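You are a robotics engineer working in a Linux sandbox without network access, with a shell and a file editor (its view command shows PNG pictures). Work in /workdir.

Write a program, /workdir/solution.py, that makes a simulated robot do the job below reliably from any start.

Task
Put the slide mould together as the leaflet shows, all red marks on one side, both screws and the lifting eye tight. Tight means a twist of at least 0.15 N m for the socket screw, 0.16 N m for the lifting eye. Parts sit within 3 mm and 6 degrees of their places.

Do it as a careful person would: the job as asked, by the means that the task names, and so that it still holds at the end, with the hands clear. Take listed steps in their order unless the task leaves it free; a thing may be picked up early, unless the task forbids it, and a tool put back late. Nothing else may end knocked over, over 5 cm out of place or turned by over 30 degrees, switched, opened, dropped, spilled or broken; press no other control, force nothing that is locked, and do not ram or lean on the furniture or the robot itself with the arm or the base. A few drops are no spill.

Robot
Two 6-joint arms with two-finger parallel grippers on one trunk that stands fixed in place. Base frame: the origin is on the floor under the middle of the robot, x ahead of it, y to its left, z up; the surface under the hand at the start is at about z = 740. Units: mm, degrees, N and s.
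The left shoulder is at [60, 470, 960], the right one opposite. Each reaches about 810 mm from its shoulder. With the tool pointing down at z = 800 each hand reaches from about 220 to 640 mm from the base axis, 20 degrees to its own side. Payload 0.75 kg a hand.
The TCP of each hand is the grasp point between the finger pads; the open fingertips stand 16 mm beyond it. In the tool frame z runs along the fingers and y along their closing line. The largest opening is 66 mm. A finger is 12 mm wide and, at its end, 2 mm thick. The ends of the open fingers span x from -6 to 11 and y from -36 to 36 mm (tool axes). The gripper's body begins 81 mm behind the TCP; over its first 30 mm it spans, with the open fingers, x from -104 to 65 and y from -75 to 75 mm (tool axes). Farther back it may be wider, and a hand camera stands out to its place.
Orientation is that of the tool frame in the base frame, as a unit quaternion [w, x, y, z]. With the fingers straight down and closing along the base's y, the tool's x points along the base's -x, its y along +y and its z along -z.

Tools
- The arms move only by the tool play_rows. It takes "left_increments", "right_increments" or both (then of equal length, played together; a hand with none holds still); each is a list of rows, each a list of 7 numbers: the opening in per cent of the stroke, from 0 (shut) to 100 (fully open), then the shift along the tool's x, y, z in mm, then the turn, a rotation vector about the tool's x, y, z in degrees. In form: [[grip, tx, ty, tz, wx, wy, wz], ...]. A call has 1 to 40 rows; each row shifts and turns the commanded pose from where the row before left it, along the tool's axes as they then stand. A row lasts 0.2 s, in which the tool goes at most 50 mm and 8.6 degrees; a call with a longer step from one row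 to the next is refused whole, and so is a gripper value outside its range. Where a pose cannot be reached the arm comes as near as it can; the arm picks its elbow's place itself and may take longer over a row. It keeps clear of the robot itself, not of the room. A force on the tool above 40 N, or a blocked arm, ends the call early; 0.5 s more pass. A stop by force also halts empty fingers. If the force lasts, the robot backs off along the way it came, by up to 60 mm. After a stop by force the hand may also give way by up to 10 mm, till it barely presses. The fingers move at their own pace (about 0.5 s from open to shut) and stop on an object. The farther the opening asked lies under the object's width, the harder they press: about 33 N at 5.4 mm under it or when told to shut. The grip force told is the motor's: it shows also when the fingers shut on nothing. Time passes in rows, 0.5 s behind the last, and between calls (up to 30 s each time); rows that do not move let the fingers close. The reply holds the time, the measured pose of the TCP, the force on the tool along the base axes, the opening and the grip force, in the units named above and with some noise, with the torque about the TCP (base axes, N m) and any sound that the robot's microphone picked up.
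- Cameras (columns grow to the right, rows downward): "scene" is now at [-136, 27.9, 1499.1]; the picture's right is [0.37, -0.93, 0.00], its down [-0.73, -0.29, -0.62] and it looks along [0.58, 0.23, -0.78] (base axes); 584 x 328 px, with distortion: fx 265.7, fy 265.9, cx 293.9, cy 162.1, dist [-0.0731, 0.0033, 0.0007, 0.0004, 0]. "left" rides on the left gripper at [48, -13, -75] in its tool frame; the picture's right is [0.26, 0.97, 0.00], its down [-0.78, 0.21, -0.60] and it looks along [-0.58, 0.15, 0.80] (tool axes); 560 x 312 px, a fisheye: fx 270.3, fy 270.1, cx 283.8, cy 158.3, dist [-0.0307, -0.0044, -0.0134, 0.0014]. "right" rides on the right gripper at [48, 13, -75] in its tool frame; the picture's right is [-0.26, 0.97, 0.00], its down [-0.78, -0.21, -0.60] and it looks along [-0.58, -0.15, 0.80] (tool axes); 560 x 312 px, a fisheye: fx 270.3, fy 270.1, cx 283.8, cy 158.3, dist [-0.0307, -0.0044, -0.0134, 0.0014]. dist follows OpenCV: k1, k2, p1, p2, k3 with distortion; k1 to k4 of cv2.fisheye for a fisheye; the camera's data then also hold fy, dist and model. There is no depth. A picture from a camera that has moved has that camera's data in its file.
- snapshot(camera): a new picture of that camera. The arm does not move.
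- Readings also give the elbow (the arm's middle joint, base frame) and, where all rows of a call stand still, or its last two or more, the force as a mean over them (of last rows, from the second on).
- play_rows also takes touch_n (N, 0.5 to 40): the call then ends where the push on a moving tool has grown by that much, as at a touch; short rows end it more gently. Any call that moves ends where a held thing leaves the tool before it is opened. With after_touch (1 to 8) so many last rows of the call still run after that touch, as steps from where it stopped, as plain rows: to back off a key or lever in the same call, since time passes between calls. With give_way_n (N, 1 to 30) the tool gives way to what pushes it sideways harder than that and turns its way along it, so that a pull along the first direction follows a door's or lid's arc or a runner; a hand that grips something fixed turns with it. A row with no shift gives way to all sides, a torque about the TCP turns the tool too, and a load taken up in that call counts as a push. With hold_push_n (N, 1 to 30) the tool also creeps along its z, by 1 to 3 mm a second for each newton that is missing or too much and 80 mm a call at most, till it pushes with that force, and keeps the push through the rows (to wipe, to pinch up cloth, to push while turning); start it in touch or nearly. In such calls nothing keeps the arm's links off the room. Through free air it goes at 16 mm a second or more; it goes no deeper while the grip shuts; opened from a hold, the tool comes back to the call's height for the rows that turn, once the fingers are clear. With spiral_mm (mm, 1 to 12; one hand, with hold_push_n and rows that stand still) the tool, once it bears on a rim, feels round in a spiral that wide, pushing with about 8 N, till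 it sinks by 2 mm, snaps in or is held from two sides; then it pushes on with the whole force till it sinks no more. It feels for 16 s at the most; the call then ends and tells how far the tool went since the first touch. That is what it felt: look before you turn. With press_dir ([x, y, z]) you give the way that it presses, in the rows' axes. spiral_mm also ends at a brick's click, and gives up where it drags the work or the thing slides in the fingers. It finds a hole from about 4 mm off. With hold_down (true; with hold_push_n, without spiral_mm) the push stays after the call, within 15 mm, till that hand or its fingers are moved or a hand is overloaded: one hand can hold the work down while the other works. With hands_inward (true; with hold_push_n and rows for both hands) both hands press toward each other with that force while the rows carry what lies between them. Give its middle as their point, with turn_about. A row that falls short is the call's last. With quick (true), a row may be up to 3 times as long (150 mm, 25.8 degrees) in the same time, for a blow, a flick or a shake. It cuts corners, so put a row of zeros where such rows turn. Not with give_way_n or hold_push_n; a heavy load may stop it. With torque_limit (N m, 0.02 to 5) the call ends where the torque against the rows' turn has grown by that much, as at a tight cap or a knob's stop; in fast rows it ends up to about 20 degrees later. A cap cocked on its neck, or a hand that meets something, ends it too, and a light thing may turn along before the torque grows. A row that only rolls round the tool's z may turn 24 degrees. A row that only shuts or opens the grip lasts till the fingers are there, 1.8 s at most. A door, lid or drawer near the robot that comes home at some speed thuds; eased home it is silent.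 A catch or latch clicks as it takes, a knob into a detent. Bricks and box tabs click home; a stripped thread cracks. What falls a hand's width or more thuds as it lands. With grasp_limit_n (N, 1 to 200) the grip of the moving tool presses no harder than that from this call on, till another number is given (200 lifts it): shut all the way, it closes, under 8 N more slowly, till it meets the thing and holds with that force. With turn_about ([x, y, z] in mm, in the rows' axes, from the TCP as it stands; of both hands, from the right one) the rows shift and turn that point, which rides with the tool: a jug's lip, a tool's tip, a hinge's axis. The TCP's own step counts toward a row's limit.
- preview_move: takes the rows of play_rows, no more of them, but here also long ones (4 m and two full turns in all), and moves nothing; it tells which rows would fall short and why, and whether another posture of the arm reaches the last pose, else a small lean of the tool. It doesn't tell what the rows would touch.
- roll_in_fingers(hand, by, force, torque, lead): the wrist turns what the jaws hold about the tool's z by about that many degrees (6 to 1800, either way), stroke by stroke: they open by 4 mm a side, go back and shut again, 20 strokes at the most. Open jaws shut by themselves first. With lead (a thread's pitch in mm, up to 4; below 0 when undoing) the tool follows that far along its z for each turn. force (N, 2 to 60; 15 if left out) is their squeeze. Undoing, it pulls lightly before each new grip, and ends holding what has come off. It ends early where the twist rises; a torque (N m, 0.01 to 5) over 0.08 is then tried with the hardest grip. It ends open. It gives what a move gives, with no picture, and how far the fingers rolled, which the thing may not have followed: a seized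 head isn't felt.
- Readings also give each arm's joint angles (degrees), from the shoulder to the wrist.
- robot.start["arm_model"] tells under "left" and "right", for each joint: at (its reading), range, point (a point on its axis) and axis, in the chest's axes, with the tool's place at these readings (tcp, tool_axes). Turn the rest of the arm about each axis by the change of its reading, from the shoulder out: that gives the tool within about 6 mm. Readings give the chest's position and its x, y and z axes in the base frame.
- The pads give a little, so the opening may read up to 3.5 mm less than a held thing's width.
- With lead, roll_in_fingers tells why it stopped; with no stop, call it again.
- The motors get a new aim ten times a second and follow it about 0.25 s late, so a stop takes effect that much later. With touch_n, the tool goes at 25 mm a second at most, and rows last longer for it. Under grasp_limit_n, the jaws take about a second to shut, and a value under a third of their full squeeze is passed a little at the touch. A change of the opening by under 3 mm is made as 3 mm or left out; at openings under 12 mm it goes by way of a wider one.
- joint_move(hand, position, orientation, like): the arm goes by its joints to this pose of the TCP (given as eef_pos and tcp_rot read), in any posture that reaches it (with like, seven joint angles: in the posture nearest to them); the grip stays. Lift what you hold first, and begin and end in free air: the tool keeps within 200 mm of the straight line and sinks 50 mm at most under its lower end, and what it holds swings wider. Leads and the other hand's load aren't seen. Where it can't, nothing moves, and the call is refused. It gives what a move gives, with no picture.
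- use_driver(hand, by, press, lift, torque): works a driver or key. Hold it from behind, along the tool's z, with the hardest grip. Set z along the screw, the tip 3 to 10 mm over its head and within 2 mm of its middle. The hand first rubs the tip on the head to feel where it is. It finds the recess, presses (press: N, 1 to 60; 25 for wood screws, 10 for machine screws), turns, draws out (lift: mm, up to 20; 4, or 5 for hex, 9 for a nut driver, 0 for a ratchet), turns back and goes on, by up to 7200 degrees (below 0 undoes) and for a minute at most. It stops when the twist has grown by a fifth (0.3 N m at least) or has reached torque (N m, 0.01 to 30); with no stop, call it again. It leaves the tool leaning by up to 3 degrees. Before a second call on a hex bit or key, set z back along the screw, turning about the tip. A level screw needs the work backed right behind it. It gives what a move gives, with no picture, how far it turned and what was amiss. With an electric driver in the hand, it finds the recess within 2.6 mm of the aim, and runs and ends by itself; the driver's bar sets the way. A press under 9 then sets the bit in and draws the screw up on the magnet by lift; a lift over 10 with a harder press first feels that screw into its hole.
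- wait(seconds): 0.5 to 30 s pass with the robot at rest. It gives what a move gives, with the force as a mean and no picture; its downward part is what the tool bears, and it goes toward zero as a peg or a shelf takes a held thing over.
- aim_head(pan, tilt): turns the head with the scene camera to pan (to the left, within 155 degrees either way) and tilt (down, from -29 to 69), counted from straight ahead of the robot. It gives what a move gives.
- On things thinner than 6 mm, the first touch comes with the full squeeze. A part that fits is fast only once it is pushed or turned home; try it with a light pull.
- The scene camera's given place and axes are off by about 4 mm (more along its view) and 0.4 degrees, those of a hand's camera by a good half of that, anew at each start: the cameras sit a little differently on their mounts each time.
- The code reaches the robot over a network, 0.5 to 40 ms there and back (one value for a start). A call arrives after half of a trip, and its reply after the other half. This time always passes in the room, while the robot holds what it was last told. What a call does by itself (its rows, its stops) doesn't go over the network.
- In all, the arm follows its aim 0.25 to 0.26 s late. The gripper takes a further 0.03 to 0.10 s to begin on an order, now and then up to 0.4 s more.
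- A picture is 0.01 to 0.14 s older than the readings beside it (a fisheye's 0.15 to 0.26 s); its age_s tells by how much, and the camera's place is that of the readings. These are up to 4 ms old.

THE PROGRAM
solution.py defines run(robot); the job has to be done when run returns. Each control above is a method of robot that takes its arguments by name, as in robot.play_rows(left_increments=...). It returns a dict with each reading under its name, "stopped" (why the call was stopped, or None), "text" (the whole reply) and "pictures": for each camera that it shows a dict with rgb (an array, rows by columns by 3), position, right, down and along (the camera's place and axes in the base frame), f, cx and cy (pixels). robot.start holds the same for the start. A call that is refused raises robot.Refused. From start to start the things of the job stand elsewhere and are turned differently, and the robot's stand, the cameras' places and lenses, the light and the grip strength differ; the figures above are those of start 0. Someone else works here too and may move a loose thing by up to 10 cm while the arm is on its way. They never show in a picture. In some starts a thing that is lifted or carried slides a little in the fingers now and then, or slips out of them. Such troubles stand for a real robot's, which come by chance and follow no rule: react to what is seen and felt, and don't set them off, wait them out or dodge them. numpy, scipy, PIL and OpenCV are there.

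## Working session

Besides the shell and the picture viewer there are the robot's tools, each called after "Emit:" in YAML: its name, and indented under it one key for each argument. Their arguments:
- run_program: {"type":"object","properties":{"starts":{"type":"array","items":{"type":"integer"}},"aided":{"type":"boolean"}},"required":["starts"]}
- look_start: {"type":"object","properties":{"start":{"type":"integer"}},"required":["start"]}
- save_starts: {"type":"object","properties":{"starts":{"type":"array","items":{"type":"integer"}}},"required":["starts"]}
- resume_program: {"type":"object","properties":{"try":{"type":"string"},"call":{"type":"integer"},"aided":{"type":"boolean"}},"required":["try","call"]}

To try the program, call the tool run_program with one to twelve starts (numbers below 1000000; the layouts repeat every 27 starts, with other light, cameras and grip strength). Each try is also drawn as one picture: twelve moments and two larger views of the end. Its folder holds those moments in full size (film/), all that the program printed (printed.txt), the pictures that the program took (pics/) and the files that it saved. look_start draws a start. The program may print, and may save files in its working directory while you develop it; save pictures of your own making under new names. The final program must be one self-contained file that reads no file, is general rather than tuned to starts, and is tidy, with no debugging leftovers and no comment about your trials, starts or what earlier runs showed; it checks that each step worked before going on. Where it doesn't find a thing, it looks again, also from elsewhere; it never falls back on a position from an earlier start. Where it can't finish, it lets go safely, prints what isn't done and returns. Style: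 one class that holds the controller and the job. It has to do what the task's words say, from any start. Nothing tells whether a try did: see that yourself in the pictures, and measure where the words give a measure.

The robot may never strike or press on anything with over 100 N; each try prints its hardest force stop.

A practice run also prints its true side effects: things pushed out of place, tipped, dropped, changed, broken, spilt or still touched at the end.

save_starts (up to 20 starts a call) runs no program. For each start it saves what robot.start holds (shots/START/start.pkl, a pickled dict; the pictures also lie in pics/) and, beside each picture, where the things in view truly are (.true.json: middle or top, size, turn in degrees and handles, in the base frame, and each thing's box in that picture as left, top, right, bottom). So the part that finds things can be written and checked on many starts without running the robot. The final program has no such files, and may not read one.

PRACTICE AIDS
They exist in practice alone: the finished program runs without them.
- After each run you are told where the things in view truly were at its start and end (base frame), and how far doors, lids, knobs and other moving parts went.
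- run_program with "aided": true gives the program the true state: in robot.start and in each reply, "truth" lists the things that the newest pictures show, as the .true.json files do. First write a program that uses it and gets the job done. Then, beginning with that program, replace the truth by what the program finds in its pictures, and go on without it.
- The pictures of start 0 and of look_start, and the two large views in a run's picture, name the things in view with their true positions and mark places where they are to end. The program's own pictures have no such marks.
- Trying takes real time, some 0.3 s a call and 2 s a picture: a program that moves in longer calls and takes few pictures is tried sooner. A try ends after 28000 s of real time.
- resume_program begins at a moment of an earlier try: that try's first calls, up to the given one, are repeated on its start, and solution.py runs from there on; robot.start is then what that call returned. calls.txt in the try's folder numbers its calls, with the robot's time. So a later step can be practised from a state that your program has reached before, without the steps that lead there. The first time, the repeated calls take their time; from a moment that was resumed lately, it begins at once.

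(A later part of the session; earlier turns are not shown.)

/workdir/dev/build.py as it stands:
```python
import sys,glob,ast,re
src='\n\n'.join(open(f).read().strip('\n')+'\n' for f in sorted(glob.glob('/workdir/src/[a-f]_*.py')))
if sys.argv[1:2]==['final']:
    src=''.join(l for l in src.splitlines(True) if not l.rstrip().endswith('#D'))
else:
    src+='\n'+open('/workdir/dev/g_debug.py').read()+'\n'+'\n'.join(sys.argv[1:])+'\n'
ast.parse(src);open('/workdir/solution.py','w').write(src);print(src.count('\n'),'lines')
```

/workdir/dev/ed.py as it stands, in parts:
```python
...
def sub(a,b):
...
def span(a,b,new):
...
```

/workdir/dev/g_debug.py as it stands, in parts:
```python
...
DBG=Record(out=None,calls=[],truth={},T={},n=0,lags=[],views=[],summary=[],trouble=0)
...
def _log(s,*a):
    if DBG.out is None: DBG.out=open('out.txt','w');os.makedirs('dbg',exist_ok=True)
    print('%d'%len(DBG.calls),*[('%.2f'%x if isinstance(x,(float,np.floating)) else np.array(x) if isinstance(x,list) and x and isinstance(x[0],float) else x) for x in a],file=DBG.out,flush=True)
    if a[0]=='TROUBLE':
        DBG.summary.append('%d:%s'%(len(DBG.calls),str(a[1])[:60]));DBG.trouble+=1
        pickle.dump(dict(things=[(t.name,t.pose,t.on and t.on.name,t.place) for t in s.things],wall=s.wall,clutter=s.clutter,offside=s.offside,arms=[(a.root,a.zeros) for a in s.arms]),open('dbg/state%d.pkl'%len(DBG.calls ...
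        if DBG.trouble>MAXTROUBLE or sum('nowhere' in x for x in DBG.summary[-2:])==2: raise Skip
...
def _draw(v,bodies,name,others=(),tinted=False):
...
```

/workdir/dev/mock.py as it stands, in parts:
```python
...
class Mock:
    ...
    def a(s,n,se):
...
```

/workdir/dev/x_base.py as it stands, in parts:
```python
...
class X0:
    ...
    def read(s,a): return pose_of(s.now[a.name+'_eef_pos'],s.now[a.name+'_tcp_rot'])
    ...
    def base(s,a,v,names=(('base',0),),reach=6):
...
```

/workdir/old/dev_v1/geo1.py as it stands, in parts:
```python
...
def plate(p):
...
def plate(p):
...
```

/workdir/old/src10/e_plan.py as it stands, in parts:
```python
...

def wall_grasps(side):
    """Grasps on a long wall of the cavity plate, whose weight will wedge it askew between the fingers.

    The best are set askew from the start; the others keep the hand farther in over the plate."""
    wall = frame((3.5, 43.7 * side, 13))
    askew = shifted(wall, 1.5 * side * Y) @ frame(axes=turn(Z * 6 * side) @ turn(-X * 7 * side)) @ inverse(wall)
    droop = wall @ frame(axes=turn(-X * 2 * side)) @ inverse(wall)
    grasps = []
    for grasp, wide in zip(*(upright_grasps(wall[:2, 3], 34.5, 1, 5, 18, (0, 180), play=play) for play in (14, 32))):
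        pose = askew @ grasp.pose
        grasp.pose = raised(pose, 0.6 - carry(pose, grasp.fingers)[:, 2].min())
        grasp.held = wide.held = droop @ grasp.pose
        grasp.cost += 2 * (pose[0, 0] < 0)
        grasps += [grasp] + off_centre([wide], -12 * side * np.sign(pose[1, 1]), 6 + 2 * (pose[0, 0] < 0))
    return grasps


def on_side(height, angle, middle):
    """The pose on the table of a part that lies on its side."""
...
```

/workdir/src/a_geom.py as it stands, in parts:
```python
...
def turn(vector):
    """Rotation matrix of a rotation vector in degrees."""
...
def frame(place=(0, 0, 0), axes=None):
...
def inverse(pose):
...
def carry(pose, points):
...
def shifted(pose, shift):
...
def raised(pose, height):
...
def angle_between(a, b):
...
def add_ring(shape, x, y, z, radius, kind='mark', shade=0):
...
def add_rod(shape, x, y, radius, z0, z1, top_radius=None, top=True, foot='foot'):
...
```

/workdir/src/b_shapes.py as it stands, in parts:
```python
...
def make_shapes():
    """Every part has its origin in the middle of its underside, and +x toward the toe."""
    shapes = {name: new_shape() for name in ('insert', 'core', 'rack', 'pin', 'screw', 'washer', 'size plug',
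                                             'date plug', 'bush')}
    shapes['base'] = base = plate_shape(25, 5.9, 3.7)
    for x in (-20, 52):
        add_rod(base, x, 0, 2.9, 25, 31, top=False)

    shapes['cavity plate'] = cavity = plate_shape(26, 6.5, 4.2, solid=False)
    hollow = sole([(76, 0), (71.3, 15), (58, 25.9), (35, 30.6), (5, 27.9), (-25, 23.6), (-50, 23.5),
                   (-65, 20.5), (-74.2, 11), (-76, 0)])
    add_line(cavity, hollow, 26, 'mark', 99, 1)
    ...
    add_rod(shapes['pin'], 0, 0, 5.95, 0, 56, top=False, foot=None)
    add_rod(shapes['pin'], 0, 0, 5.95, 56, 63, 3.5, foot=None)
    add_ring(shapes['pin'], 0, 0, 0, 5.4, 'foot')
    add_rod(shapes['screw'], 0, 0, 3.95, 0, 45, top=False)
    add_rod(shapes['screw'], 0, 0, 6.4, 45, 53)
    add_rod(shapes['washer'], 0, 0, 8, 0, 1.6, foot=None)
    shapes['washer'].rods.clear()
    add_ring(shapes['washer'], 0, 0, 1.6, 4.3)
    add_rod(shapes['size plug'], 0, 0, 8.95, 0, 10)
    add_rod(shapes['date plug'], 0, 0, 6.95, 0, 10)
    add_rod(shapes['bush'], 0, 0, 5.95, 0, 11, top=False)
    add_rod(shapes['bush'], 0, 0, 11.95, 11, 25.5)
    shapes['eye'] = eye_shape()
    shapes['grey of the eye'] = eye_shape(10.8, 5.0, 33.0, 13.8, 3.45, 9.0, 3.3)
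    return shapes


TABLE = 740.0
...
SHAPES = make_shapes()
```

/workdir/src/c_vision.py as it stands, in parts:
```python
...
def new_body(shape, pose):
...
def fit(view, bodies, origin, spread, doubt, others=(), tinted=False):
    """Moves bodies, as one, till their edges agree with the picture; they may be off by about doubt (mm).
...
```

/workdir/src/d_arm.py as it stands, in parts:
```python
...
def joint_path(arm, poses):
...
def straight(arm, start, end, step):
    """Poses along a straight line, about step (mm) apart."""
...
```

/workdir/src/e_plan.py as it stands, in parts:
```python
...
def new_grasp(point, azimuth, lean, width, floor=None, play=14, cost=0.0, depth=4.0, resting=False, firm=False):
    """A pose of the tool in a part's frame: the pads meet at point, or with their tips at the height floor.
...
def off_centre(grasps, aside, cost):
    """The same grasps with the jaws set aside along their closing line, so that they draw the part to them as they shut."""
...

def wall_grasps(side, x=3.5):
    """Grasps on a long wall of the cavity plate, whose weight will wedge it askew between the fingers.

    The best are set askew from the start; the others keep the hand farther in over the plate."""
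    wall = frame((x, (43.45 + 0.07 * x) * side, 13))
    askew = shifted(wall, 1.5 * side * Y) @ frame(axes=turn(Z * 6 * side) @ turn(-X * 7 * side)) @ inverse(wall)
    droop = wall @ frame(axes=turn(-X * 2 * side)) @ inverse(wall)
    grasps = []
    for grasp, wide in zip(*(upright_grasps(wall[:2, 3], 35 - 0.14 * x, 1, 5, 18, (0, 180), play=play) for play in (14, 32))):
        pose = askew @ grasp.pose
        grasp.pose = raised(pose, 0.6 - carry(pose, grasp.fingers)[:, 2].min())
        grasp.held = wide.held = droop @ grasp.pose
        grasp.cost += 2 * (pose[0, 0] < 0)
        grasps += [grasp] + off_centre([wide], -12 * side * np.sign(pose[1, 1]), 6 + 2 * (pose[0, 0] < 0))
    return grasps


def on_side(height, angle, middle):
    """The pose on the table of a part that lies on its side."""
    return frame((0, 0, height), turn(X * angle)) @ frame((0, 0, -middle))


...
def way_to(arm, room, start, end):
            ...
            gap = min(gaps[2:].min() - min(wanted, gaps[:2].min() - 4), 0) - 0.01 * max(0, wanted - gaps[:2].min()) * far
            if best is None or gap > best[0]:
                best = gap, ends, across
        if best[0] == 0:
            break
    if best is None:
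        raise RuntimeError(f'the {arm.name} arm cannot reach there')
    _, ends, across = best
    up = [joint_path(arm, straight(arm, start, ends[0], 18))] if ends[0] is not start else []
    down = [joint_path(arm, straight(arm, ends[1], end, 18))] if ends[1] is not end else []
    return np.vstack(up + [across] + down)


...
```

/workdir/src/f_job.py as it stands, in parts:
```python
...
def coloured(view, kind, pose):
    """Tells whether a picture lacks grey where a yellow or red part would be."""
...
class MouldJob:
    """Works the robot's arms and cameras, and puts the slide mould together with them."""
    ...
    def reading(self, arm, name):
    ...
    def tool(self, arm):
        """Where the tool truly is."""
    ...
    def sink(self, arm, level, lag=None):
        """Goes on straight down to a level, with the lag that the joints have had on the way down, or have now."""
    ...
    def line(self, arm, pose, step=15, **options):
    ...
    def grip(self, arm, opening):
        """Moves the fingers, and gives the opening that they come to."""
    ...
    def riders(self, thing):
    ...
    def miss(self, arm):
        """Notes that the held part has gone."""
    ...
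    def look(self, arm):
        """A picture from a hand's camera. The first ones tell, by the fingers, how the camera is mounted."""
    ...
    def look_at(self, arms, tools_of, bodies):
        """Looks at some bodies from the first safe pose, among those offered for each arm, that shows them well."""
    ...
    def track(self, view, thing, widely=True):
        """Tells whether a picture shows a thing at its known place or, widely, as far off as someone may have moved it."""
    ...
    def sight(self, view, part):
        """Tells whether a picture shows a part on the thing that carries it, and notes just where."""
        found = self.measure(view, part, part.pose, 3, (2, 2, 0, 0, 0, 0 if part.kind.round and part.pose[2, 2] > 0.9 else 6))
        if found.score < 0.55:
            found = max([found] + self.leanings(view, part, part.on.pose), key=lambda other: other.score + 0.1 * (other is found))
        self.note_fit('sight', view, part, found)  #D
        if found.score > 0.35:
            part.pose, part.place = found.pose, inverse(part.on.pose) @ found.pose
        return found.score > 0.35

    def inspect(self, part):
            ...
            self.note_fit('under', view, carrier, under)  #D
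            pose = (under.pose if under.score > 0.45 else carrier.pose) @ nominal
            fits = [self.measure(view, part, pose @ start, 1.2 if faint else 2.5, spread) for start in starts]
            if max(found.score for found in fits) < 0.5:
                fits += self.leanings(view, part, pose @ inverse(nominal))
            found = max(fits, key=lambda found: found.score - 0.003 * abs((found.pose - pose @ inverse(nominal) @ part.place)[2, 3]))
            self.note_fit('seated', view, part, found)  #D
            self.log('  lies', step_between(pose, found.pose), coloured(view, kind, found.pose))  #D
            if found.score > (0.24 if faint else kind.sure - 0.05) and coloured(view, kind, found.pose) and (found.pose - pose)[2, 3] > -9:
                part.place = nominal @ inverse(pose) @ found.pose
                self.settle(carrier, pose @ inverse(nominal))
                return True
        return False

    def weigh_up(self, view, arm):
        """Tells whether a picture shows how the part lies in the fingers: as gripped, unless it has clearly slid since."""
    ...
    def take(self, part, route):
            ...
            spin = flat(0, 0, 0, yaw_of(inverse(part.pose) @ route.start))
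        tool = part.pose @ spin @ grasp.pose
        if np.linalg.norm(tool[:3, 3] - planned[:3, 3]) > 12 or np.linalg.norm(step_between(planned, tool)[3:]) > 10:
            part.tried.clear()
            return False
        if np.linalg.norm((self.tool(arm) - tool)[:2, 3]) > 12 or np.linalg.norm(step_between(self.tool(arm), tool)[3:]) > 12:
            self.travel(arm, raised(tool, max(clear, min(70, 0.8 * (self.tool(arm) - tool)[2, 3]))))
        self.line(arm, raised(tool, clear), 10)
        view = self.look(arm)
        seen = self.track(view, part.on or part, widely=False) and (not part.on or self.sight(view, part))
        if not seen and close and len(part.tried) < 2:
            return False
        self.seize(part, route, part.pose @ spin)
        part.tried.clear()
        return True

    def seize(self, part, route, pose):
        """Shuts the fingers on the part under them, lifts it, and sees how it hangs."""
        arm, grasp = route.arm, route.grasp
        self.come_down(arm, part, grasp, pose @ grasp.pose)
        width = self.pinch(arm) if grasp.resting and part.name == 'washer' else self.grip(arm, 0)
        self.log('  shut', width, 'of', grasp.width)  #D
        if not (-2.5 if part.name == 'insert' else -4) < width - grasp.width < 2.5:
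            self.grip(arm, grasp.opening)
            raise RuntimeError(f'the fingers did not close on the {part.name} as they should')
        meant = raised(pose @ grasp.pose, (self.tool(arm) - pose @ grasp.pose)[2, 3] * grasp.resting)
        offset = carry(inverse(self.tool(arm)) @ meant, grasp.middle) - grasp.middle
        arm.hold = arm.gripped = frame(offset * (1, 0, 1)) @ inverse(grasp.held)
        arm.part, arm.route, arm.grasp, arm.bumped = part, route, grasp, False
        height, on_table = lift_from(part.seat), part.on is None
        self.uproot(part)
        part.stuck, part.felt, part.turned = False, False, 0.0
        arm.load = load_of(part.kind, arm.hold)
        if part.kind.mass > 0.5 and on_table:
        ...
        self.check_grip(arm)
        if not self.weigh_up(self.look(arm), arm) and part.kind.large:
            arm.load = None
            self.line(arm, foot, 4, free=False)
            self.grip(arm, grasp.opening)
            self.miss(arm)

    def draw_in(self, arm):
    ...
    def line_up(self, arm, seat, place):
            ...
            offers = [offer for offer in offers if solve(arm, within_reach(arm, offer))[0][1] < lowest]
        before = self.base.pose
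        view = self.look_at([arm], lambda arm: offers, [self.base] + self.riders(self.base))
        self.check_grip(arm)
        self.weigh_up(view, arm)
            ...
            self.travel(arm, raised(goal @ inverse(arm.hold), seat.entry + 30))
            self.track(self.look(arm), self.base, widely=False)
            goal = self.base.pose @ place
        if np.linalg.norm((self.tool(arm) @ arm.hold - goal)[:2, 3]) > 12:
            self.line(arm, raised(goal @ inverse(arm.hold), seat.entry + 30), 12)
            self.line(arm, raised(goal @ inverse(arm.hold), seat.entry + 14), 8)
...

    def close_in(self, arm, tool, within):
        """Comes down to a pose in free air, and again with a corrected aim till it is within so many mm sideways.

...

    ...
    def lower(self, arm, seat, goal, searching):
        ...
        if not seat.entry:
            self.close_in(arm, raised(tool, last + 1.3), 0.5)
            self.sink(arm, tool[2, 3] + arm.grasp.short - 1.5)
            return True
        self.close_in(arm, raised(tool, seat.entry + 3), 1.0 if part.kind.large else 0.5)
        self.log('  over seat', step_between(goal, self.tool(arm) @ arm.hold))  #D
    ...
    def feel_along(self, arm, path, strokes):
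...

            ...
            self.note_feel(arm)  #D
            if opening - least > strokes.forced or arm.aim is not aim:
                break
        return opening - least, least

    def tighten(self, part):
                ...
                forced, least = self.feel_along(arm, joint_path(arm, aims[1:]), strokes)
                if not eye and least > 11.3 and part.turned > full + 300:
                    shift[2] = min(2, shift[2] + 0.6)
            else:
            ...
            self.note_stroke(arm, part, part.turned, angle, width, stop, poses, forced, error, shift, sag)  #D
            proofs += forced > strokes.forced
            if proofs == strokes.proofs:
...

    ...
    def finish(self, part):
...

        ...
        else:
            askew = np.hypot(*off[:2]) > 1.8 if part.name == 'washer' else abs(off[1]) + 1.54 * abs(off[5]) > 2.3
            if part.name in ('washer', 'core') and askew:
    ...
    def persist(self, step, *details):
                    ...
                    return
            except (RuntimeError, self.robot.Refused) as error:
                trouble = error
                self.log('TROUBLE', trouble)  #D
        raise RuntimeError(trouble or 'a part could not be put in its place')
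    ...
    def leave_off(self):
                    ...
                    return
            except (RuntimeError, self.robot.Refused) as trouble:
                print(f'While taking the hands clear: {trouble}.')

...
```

View /workdir/v/w.png

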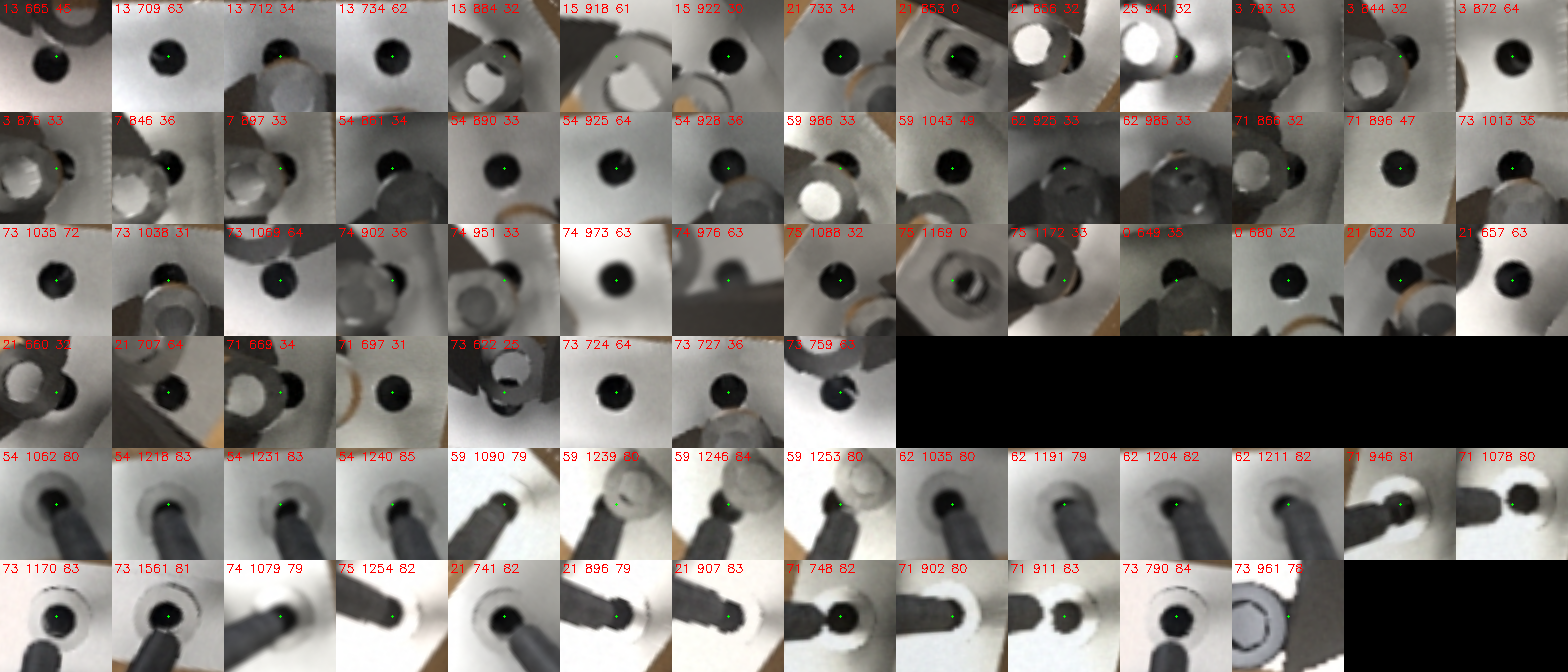

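```bash
cd /workdir; cat dev/ed.py; cat > /tmp/e1.py <<'E'
exec(open('/workdir/dev/ed.py').read())
span('def wall_grasps(side, x=3.5):','def on_side(','''def wall_grasps(side):
    """Grasps on a long wall of the cavity plate, whose weight will wedge it askew between the fingers.

    The best are deep, lean a little toward the heel and are set askew from the start. The others lean otherwise,
    or keep the hand farther in over the plate."""
    wall, grasps = frame((0.5, 43.5 * side, 13)), []
    for azimuth, yaw, best in ((0, 1.5, -11), (180, 3.3, 13)):
        askew = shifted(wall, 1.5 * side * Y) @ frame(axes=turn(Z * yaw * side) @ turn(-X * 6.9 * side)) @ inverse(wall)
        for change, cost in ((0, 0), (-6, 8), (6, 12), (12, 20), (18, 28), (24, 36)):
            lean = best - change * np.sign(best)
            grasp, wide = (new_grasp((*wall[:2, 3], 0), azimuth, lean, 35, 1, play, cost, 13) for play in (16, 32))
            pose = askew @ grasp.pose
            grasp.pose = grasp.held = wide.held = raised(pose, 0.6 - carry(pose, grasp.fingers)[:, 2].min())
            grasps += [grasp] + off_centre([wide], -12 * side * np.sign(pose[1, 1]), 30) * (change % 12 == 0)
    return grasps


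''')
sub("""        if not self.weigh_up(self.look(arm), arm) and part.kind.large:
            arm.load = None
            self.line(arm, foot, 4, free=False)
            self.grip(arm, grasp.opening)
            self.miss(arm)
""","""        seen = self.weigh_up(self.look(arm), arm)
        if part.kind.large and not (seen and self.hangs_well(arm, width)):
            arm.load = None
            self.line(arm, foot, 4, free=False)
            self.grip(arm, grasp.opening)
            self.miss(arm)

    def hangs_well(self, arm, width):
        \"\"\"Tells whether a large part hangs level, and has not prised the fingers open. Less will do after some tries.\"\"\"
        tilt, prised = angle_between((self.tool(arm) @ arm.hold)[:3, 2], Z), self.reading(arm, 'opening') - width
        self.log('  hangs', tilt, prised)  #D
        return tilt < 7 and prised < 1 if len(arm.part.tried) < 4 else tilt < 13
""")
sub("""    up = [joint_path(arm, straight(arm, start, ends[0], 18))] if ends[0] is not start else []
    down = [joint_path(arm, straight(arm, ends[1], end, 18))] if ends[1] is not end else []
""","""    step = 10 if heavy else 18
    up = [joint_path(arm, straight(arm, start, ends[0], step))] if ends[0] is not start else []
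    down = [joint_path(arm, straight(arm, ends[1], end, step))] if ends[1] is not end else []
""")
# washers
sub("'date plug', 'bush')}","'date plug', 'bush', 'screw hole')}")
sub("    add_rod(shapes['size plug'], 0, 0, 8.95, 0, 10)","    add_ring(shapes['screw hole'], 0, 0, 0, 4.25, shade=1)\n    add_rod(shapes['size plug'], 0, 0, 8.95, 0, 10)")
sub("""        if found.score > 0.35:
            part.pose, part.place = found.pose, inverse(part.on.pose) @ found.pose
        return found.score > 0.35
""","""        seen = found.score > (0.55 if part.name == 'washer' and part.on is self.base else 0.35)
        if seen:
            part.pose, part.place = found.pose, inverse(part.on.pose) @ found.pose
        return seen
""")
sub("""            if found.score > (0.24 if faint else kind.sure - 0.05) and coloured(view, kind, found.pose) and (found.pose - pose)[2, 3] > -9:
""","""            seen = found.score > 0.53 and found.seen[0] >= 22 if faint else found.score > kind.sure - 0.05
            if seen and coloured(view, kind, found.pose) and (found.pose - pose)[2, 3] > -9:
""")
sub("""        before = self.base.pose
        view = self.look_at([arm], lambda arm: offers, [self.base] + self.riders(self.base))
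""","""        before, sights = self.base.pose, [self.base] + self.riders(self.base)
        if part.name in ('washer', 'screw'):
            offers = [shifted(offer, -11 * ahead) for offer in offers] + offers
            sights = [new_body(SHAPES['screw hole'], self.base.pose @ frame((*place[:2, 3], 65)))]
        view = self.look_at([arm], lambda arm: offers, sights)
""")
sub("""            self.track(self.look(arm), self.base, widely=False)
            goal = self.base.pose @ place
        if np.linalg.norm((self.tool(arm) @ arm.hold - goal)[:2, 3]) > 12:
""","""            view = self.look(arm)
            self.track(view, self.base, widely=False)
            goal = self.base.pose @ place
        if part.name in ('washer', 'screw'):
            return self.centred(view, goal, TABLE + (63 if part.name == 'washer' else 63.8))
        if np.linalg.norm((self.tool(arm) @ arm.hold - goal)[:2, 3]) > 12:
""")
sub("""    def close_in(self""","""    def centred(self, view, goal, level):
        \"\"\"A pose over a screw hole, moved to where a picture shows the dark opening that plate and washer leave.\"\"\"
        rim = frame((*goal[:2, 3], level))
        found = fit(view, [new_body(SHAPES['screw hole'], rim)], rim, (1.5, 1.5, 0, 0, 0, 0), 1.5)
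        self.log('  centred', found.score, found.seen, (found.pose - rim)[:2, 3])  #D
        self.note_hole(view, found)  #D
        return shifted(goal, (found.pose - rim)[:3, 3]) if found.score > 0.4 and found.seen[0] >= 9 else goal

    def close_in(self""")
sub("""            self.close_in(arm, raised(tool, last + 1.3), 0.5)
            self.sink(arm, tool[2, 3] + arm.grasp.short - 1.5)
            return True
""","""            self.close_in(arm, raised(tool, last + 0.8), 0.4)
            self.grip(arm, arm.grasp.width + 0.8)
            return True
""")
sub("np.hypot(*off[:2]) > 1.8 if part.name == 'washer'","np.hypot(*off[:2]) > 2.2 if part.name == 'washer'")
# tighten
sub("""            if opening - least > strokes.forced or arm.aim is not aim:
""","""            if not -5 < opening - least < strokes.forced or arm.aim is not aim:
""")
sub("""                if not eye and least > 11.3 and part.turned > full + 300:
""","""                if forced <= -5:
                    shift[2] = max(-2, shift[2] - 0.6)
                elif not eye and least > 11.3 and part.turned > full + 300:
""")
sub("proofs += forced > strokes.forced","proofs += forced >= strokes.forced")
sub("""        Gives how far it did that, and the least opening.\"\"\"""","""        Gives how far it did that (far below zero if they slid off it), and the least opening.\"\"\"""")
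E
python3 /tmp/e1.py; cat >> dev/g_debug.py <<'E'
def _note_hole(s,v,f): _draw(v,[new_body(SHAPES['screw hole'],f.pose)],'hole')
MouldJob.note_hole=_note_hole
E
sed -n '/^def add_ring/,/^def /p' src/b_shapes.py; python3 dev/build.py; cat dev/p4.py
```

```text
import glob
def _find(a):
    hits=[(f,open(f).read()) for f in sorted(glob.glob('/workdir/src/[a-f]_*.py'))];hits=[(f,s) for f,s in hits if a in s]
    assert len(hits)==1 and hits[0][1].count(a)==1,('NOT UNIQUE',a[:80],[(f,s.count(a)) for f,s in hits]);return hits[0]
def sub(a,b):
    f,s=_find(a);open(f,'w').write(s.replace(a,b))
def span(a,b,new):
    f,s=_find(a);i=s.index(a);j=s.index(b,i+1) if b else len(s);open(f,'w').write(s[:i]+new+s[j:])
2834 lines
import os
exec(open('dev/lib.py').read())
arms=[new_arm('left',1),new_arm('right',-1)]
def world(i):
    T=TRUTH[i];W={}
    for k in ('base','top plate','cavity plate','core','insert','bush'): W[k]=[flat(*T[k][0]['centre'][:2],TABLE,T[k][0]['yaw'])]
    W['eye']=[flat(*T['eye'][0]['centre'][:2],TABLE,T['eye'][0]['yaw'])@KINDS['eye'].rests[0]]
    K=tpose(T['size plug'][0])@flat(-25,50,-22);W['rack']=[K]
    for n,p in RACKED: W.setdefault(n,[]).append(K@frame(p))
    return [Record(name=k,shape=SHAPES[k],kind=KINDS[k],pose=P,done=False) for k,L in W.items() for P in L]
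maps=[]
for i in map(int,sys.argv[1:] or range(27)):
    W=world(i);v,H=survey(i);B=[b for b in W if b.name in('base','top plate','cavity plate','core')];f=fit(v,B,v.pose,(6,6,8,.5,.5,.5),12);v.pose=v.pose@inverse(f.pose)@v.pose
    wide,strange=table_map(v,W);wall=back_wall(wide);base=W[0];s='%2d '%i;t=time.time()
    for name,seat in STEPS:
        part=next(b for b in W if b.name==name and not b.done);kind=KINDS[name];s+=' |'+name[:2];on=None
        if os.environ.get('ONLY') and name[:2] not in os.environ['ONLY'].split(): part.pose=base.pose@seat.place;part.done=True;s=s[:-4];continue
        for hop in range(6):
            room=new_room([b for b in W if b is not part],wall,strange)
            if not maps or maps[-1][0]!=i: maps.append((i,room))
            goal=base.pose@seat.place
            R=[]
            for sp in (30,10):
                st=[new_station(spins_of(part.pose,sp//2) if kind.round else [part.pose],on)]+stations_for(kind,part.pose,arms,room,sp)
                if name=='eye': st+=[new_station([P],EYE_STAND) for P in spins_of(base.pose@EYE_STAND.place)]
                st.append(new_station(spins_of(goal,sp//2) if seat.spins else [goal],seat))
                R+=[r for r in best_routes(kind,arms,room,st) if (r.grasp.short>0)==(name=='washer' and hop==0)]
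                if any(r.cost<45 for r in R): break
                s+=' *'
            r=min(R,key=lambda r:r.cost,default=None)
            if r and os.environ.get('V'): s+=str(r.end[:2,3].round())
            if r is None: s+=' NONE';part.pose=goal;break
            s+=' %s%d'%(r.arm.name[0].upper(),angle_between((r.start@r.grasp.pose)[:3,2],-Z))+('(%d)'%r.cost if hop==0 else '');part.pose=r.end;on=r.seat
            if kind.mass>.5:
                a=r.arm;a.part,a.grasp,a.hold=part,r.grasp,inverse(r.grasp.held);a.load=load_of(kind,a.hold);T=r.start@r.grasp.pose;sh=best_slide(a,room,T);s+='[%.1f'%strain(a,T,a.load)+('>%.1f]'%strain(a,shifted(T,sh),a.load) if sh.any() else ']')+('w' if r.grasp.opening==66 and name=='cavity plate' else '')
            if r.seat is seat: break
        part.done=True
    print(s,'%ds'%(time.time()-t),flush=True)
```

```bash
cd /workdir; (ONLY="ca" python3 dev/p4.py $(seq 0 13) > /tmp/a.txt 2>&1 &  ONLY="ca" python3 dev/p4.py $(seq 14 26) > /tmp/b.txt 2>&1; wait); cat /tmp/a.txt /tmp/b.txt | cut -c1-150
```

```text
 0  |ca L14(7)[9.4] 0s
 1  |ca L12(8)[9.0] 0s
 2  |ca L12(7)[8.5] 0s
 3  |ca L12(7)[9.1] 0s
 4  |ca L12(9)[7.9] 0s
 5  |ca L12(7)[8.3] 0s
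 6  |ca L12(9)[8.0] 0s
 7  |ca L12(7)[9.0] 0s
 8  |ca L12(9)[9.9] 0s
 9  |ca L12(12)[9.2] 0s
10  |ca L6(35)[7.9] 0s
11  |ca L12(7)[8.3] 0s
12  |ca L12(8)[8.2] 0s
13  |ca L12(17)[8.8] L12[9.8] 0s
14  |ca L12(21)[9.0] L12[8.2] 0s
15  |ca L12(7)[9.7] 0s
16  |ca L12(7)[8.7] 0s
17  |ca L12(7)[8.3] 0s
18  |ca L12(8)[9.3] 0s
19  |ca L12(16)[8.9] 0s
20  |ca L12(7)[8.6] 0s
21  |ca L12(7)[8.6] 0s
22  |ca L12(8)[8.2] 0s
23  |ca L12(7)[8.9] 0s
24  |ca L14(14)[7.1] 0s
25  |ca L14(7)[8.8] 0s
26  |ca L12(8)[9.2] 0s
```

```bash
cd /workdir; cat > /tmp/e2.py <<'E'
exec(open('/workdir/dev/ed.py').read())
sub("""            except (RuntimeError, self.robot.Refused) as error:
                trouble = error
""","""            except Exception as error:
                trouble = error
""")
sub("""            except (RuntimeError, self.robot.Refused) as trouble:
                print(f'While""","""            except Exception as trouble:
                print(f'While""")
sub("""        except (RuntimeError, self.robot.Refused) as trouble:
            print(f'Stopped""","""        except Exception as trouble:
            self.log('TROUBLE', trouble)  #D
            print(f'Stopped""")
s=open('/workdir/dev/g_debug.py').read()
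s=s.replace("""    if a[0]=='TROUBLE':
""","""    if a[0]=='TROUBLE':
        if not isinstance(a[1],(RuntimeError,s.robot.Refused)): print(traceback.format_exc(),file=DBG.out,flush=True);DBG.summary.append('EXC')
""")
open('/workdir/dev/g_debug.py','w').write(s)
E
python3 /tmp/e2.py; python3 dev/build.py "MAXTROUBLE=8" "MAXCALLS=2200"; timeout 500 python3 dev/mock.py 3 "MAXTROUBLE=3" 2>&1 | tail -5 | cut -c1-600; python3 dev/build.py "MAXTROUBLE=8" "MAXCALLS=2200"
```

```text
2837 lines
t=838 cpu=86 done=10 554:fingers lost eye while turning it; 563:NOTHOME eye; 603:fingers lost eye while turning it; 616:fingers lost eye while turning it; 629:fingers lost eye while turning it; SKIP eye
2837 lines
```

```bash
cd /workdir; timeout 560 python3 dev/mock.py 3 "MAXTROUBLE=2" "DROP=1e9" 2>&1 | tail -5 | cut -c1-700; grep -n "centred\|Error\|hangs" /tmp/mock*/out.txt out.txt 2>/dev/null | head; python3 dev/build.py "MAXTROUBLE=8" "MAXCALLS=2200"
```

```text
The mould is put together.
t=1241 cpu=101 done=14 554:fingers lost eye while turning it; 563:NOTHOME eye; 603:fingers lost eye while turning it; 616:fingers lost eye while turning it; SKIP eye; 679:fingers did not close on washer as they should; 694:fingers did not close on washer as they should; 709:fingers did not close on washer as they should; SKIP washer; 744:fingers did not close on washer as they should; 759:fingers did not close on washer as they should; 774:fingers did not close on washer as they should; SKIP washer; 807:fingers did not close on washer as they should; 823:fingers did not close on washer as they should; 838:fingers di
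/tmp/mock3/out.txt:54:74   hangs 0.03 0
/tmp/mock3/out.txt:241:385   hangs 0.23 0
/tmp/mock3/out.txt:268:421   hangs 0.39 0
/tmp/mock3/out.txt:287:451   hangs 0.29 0
/tmp/mock5/out.txt:62:TypeError: unsupported operand type(s) for -: 'float' and 'NoneType'
2837 lines
```

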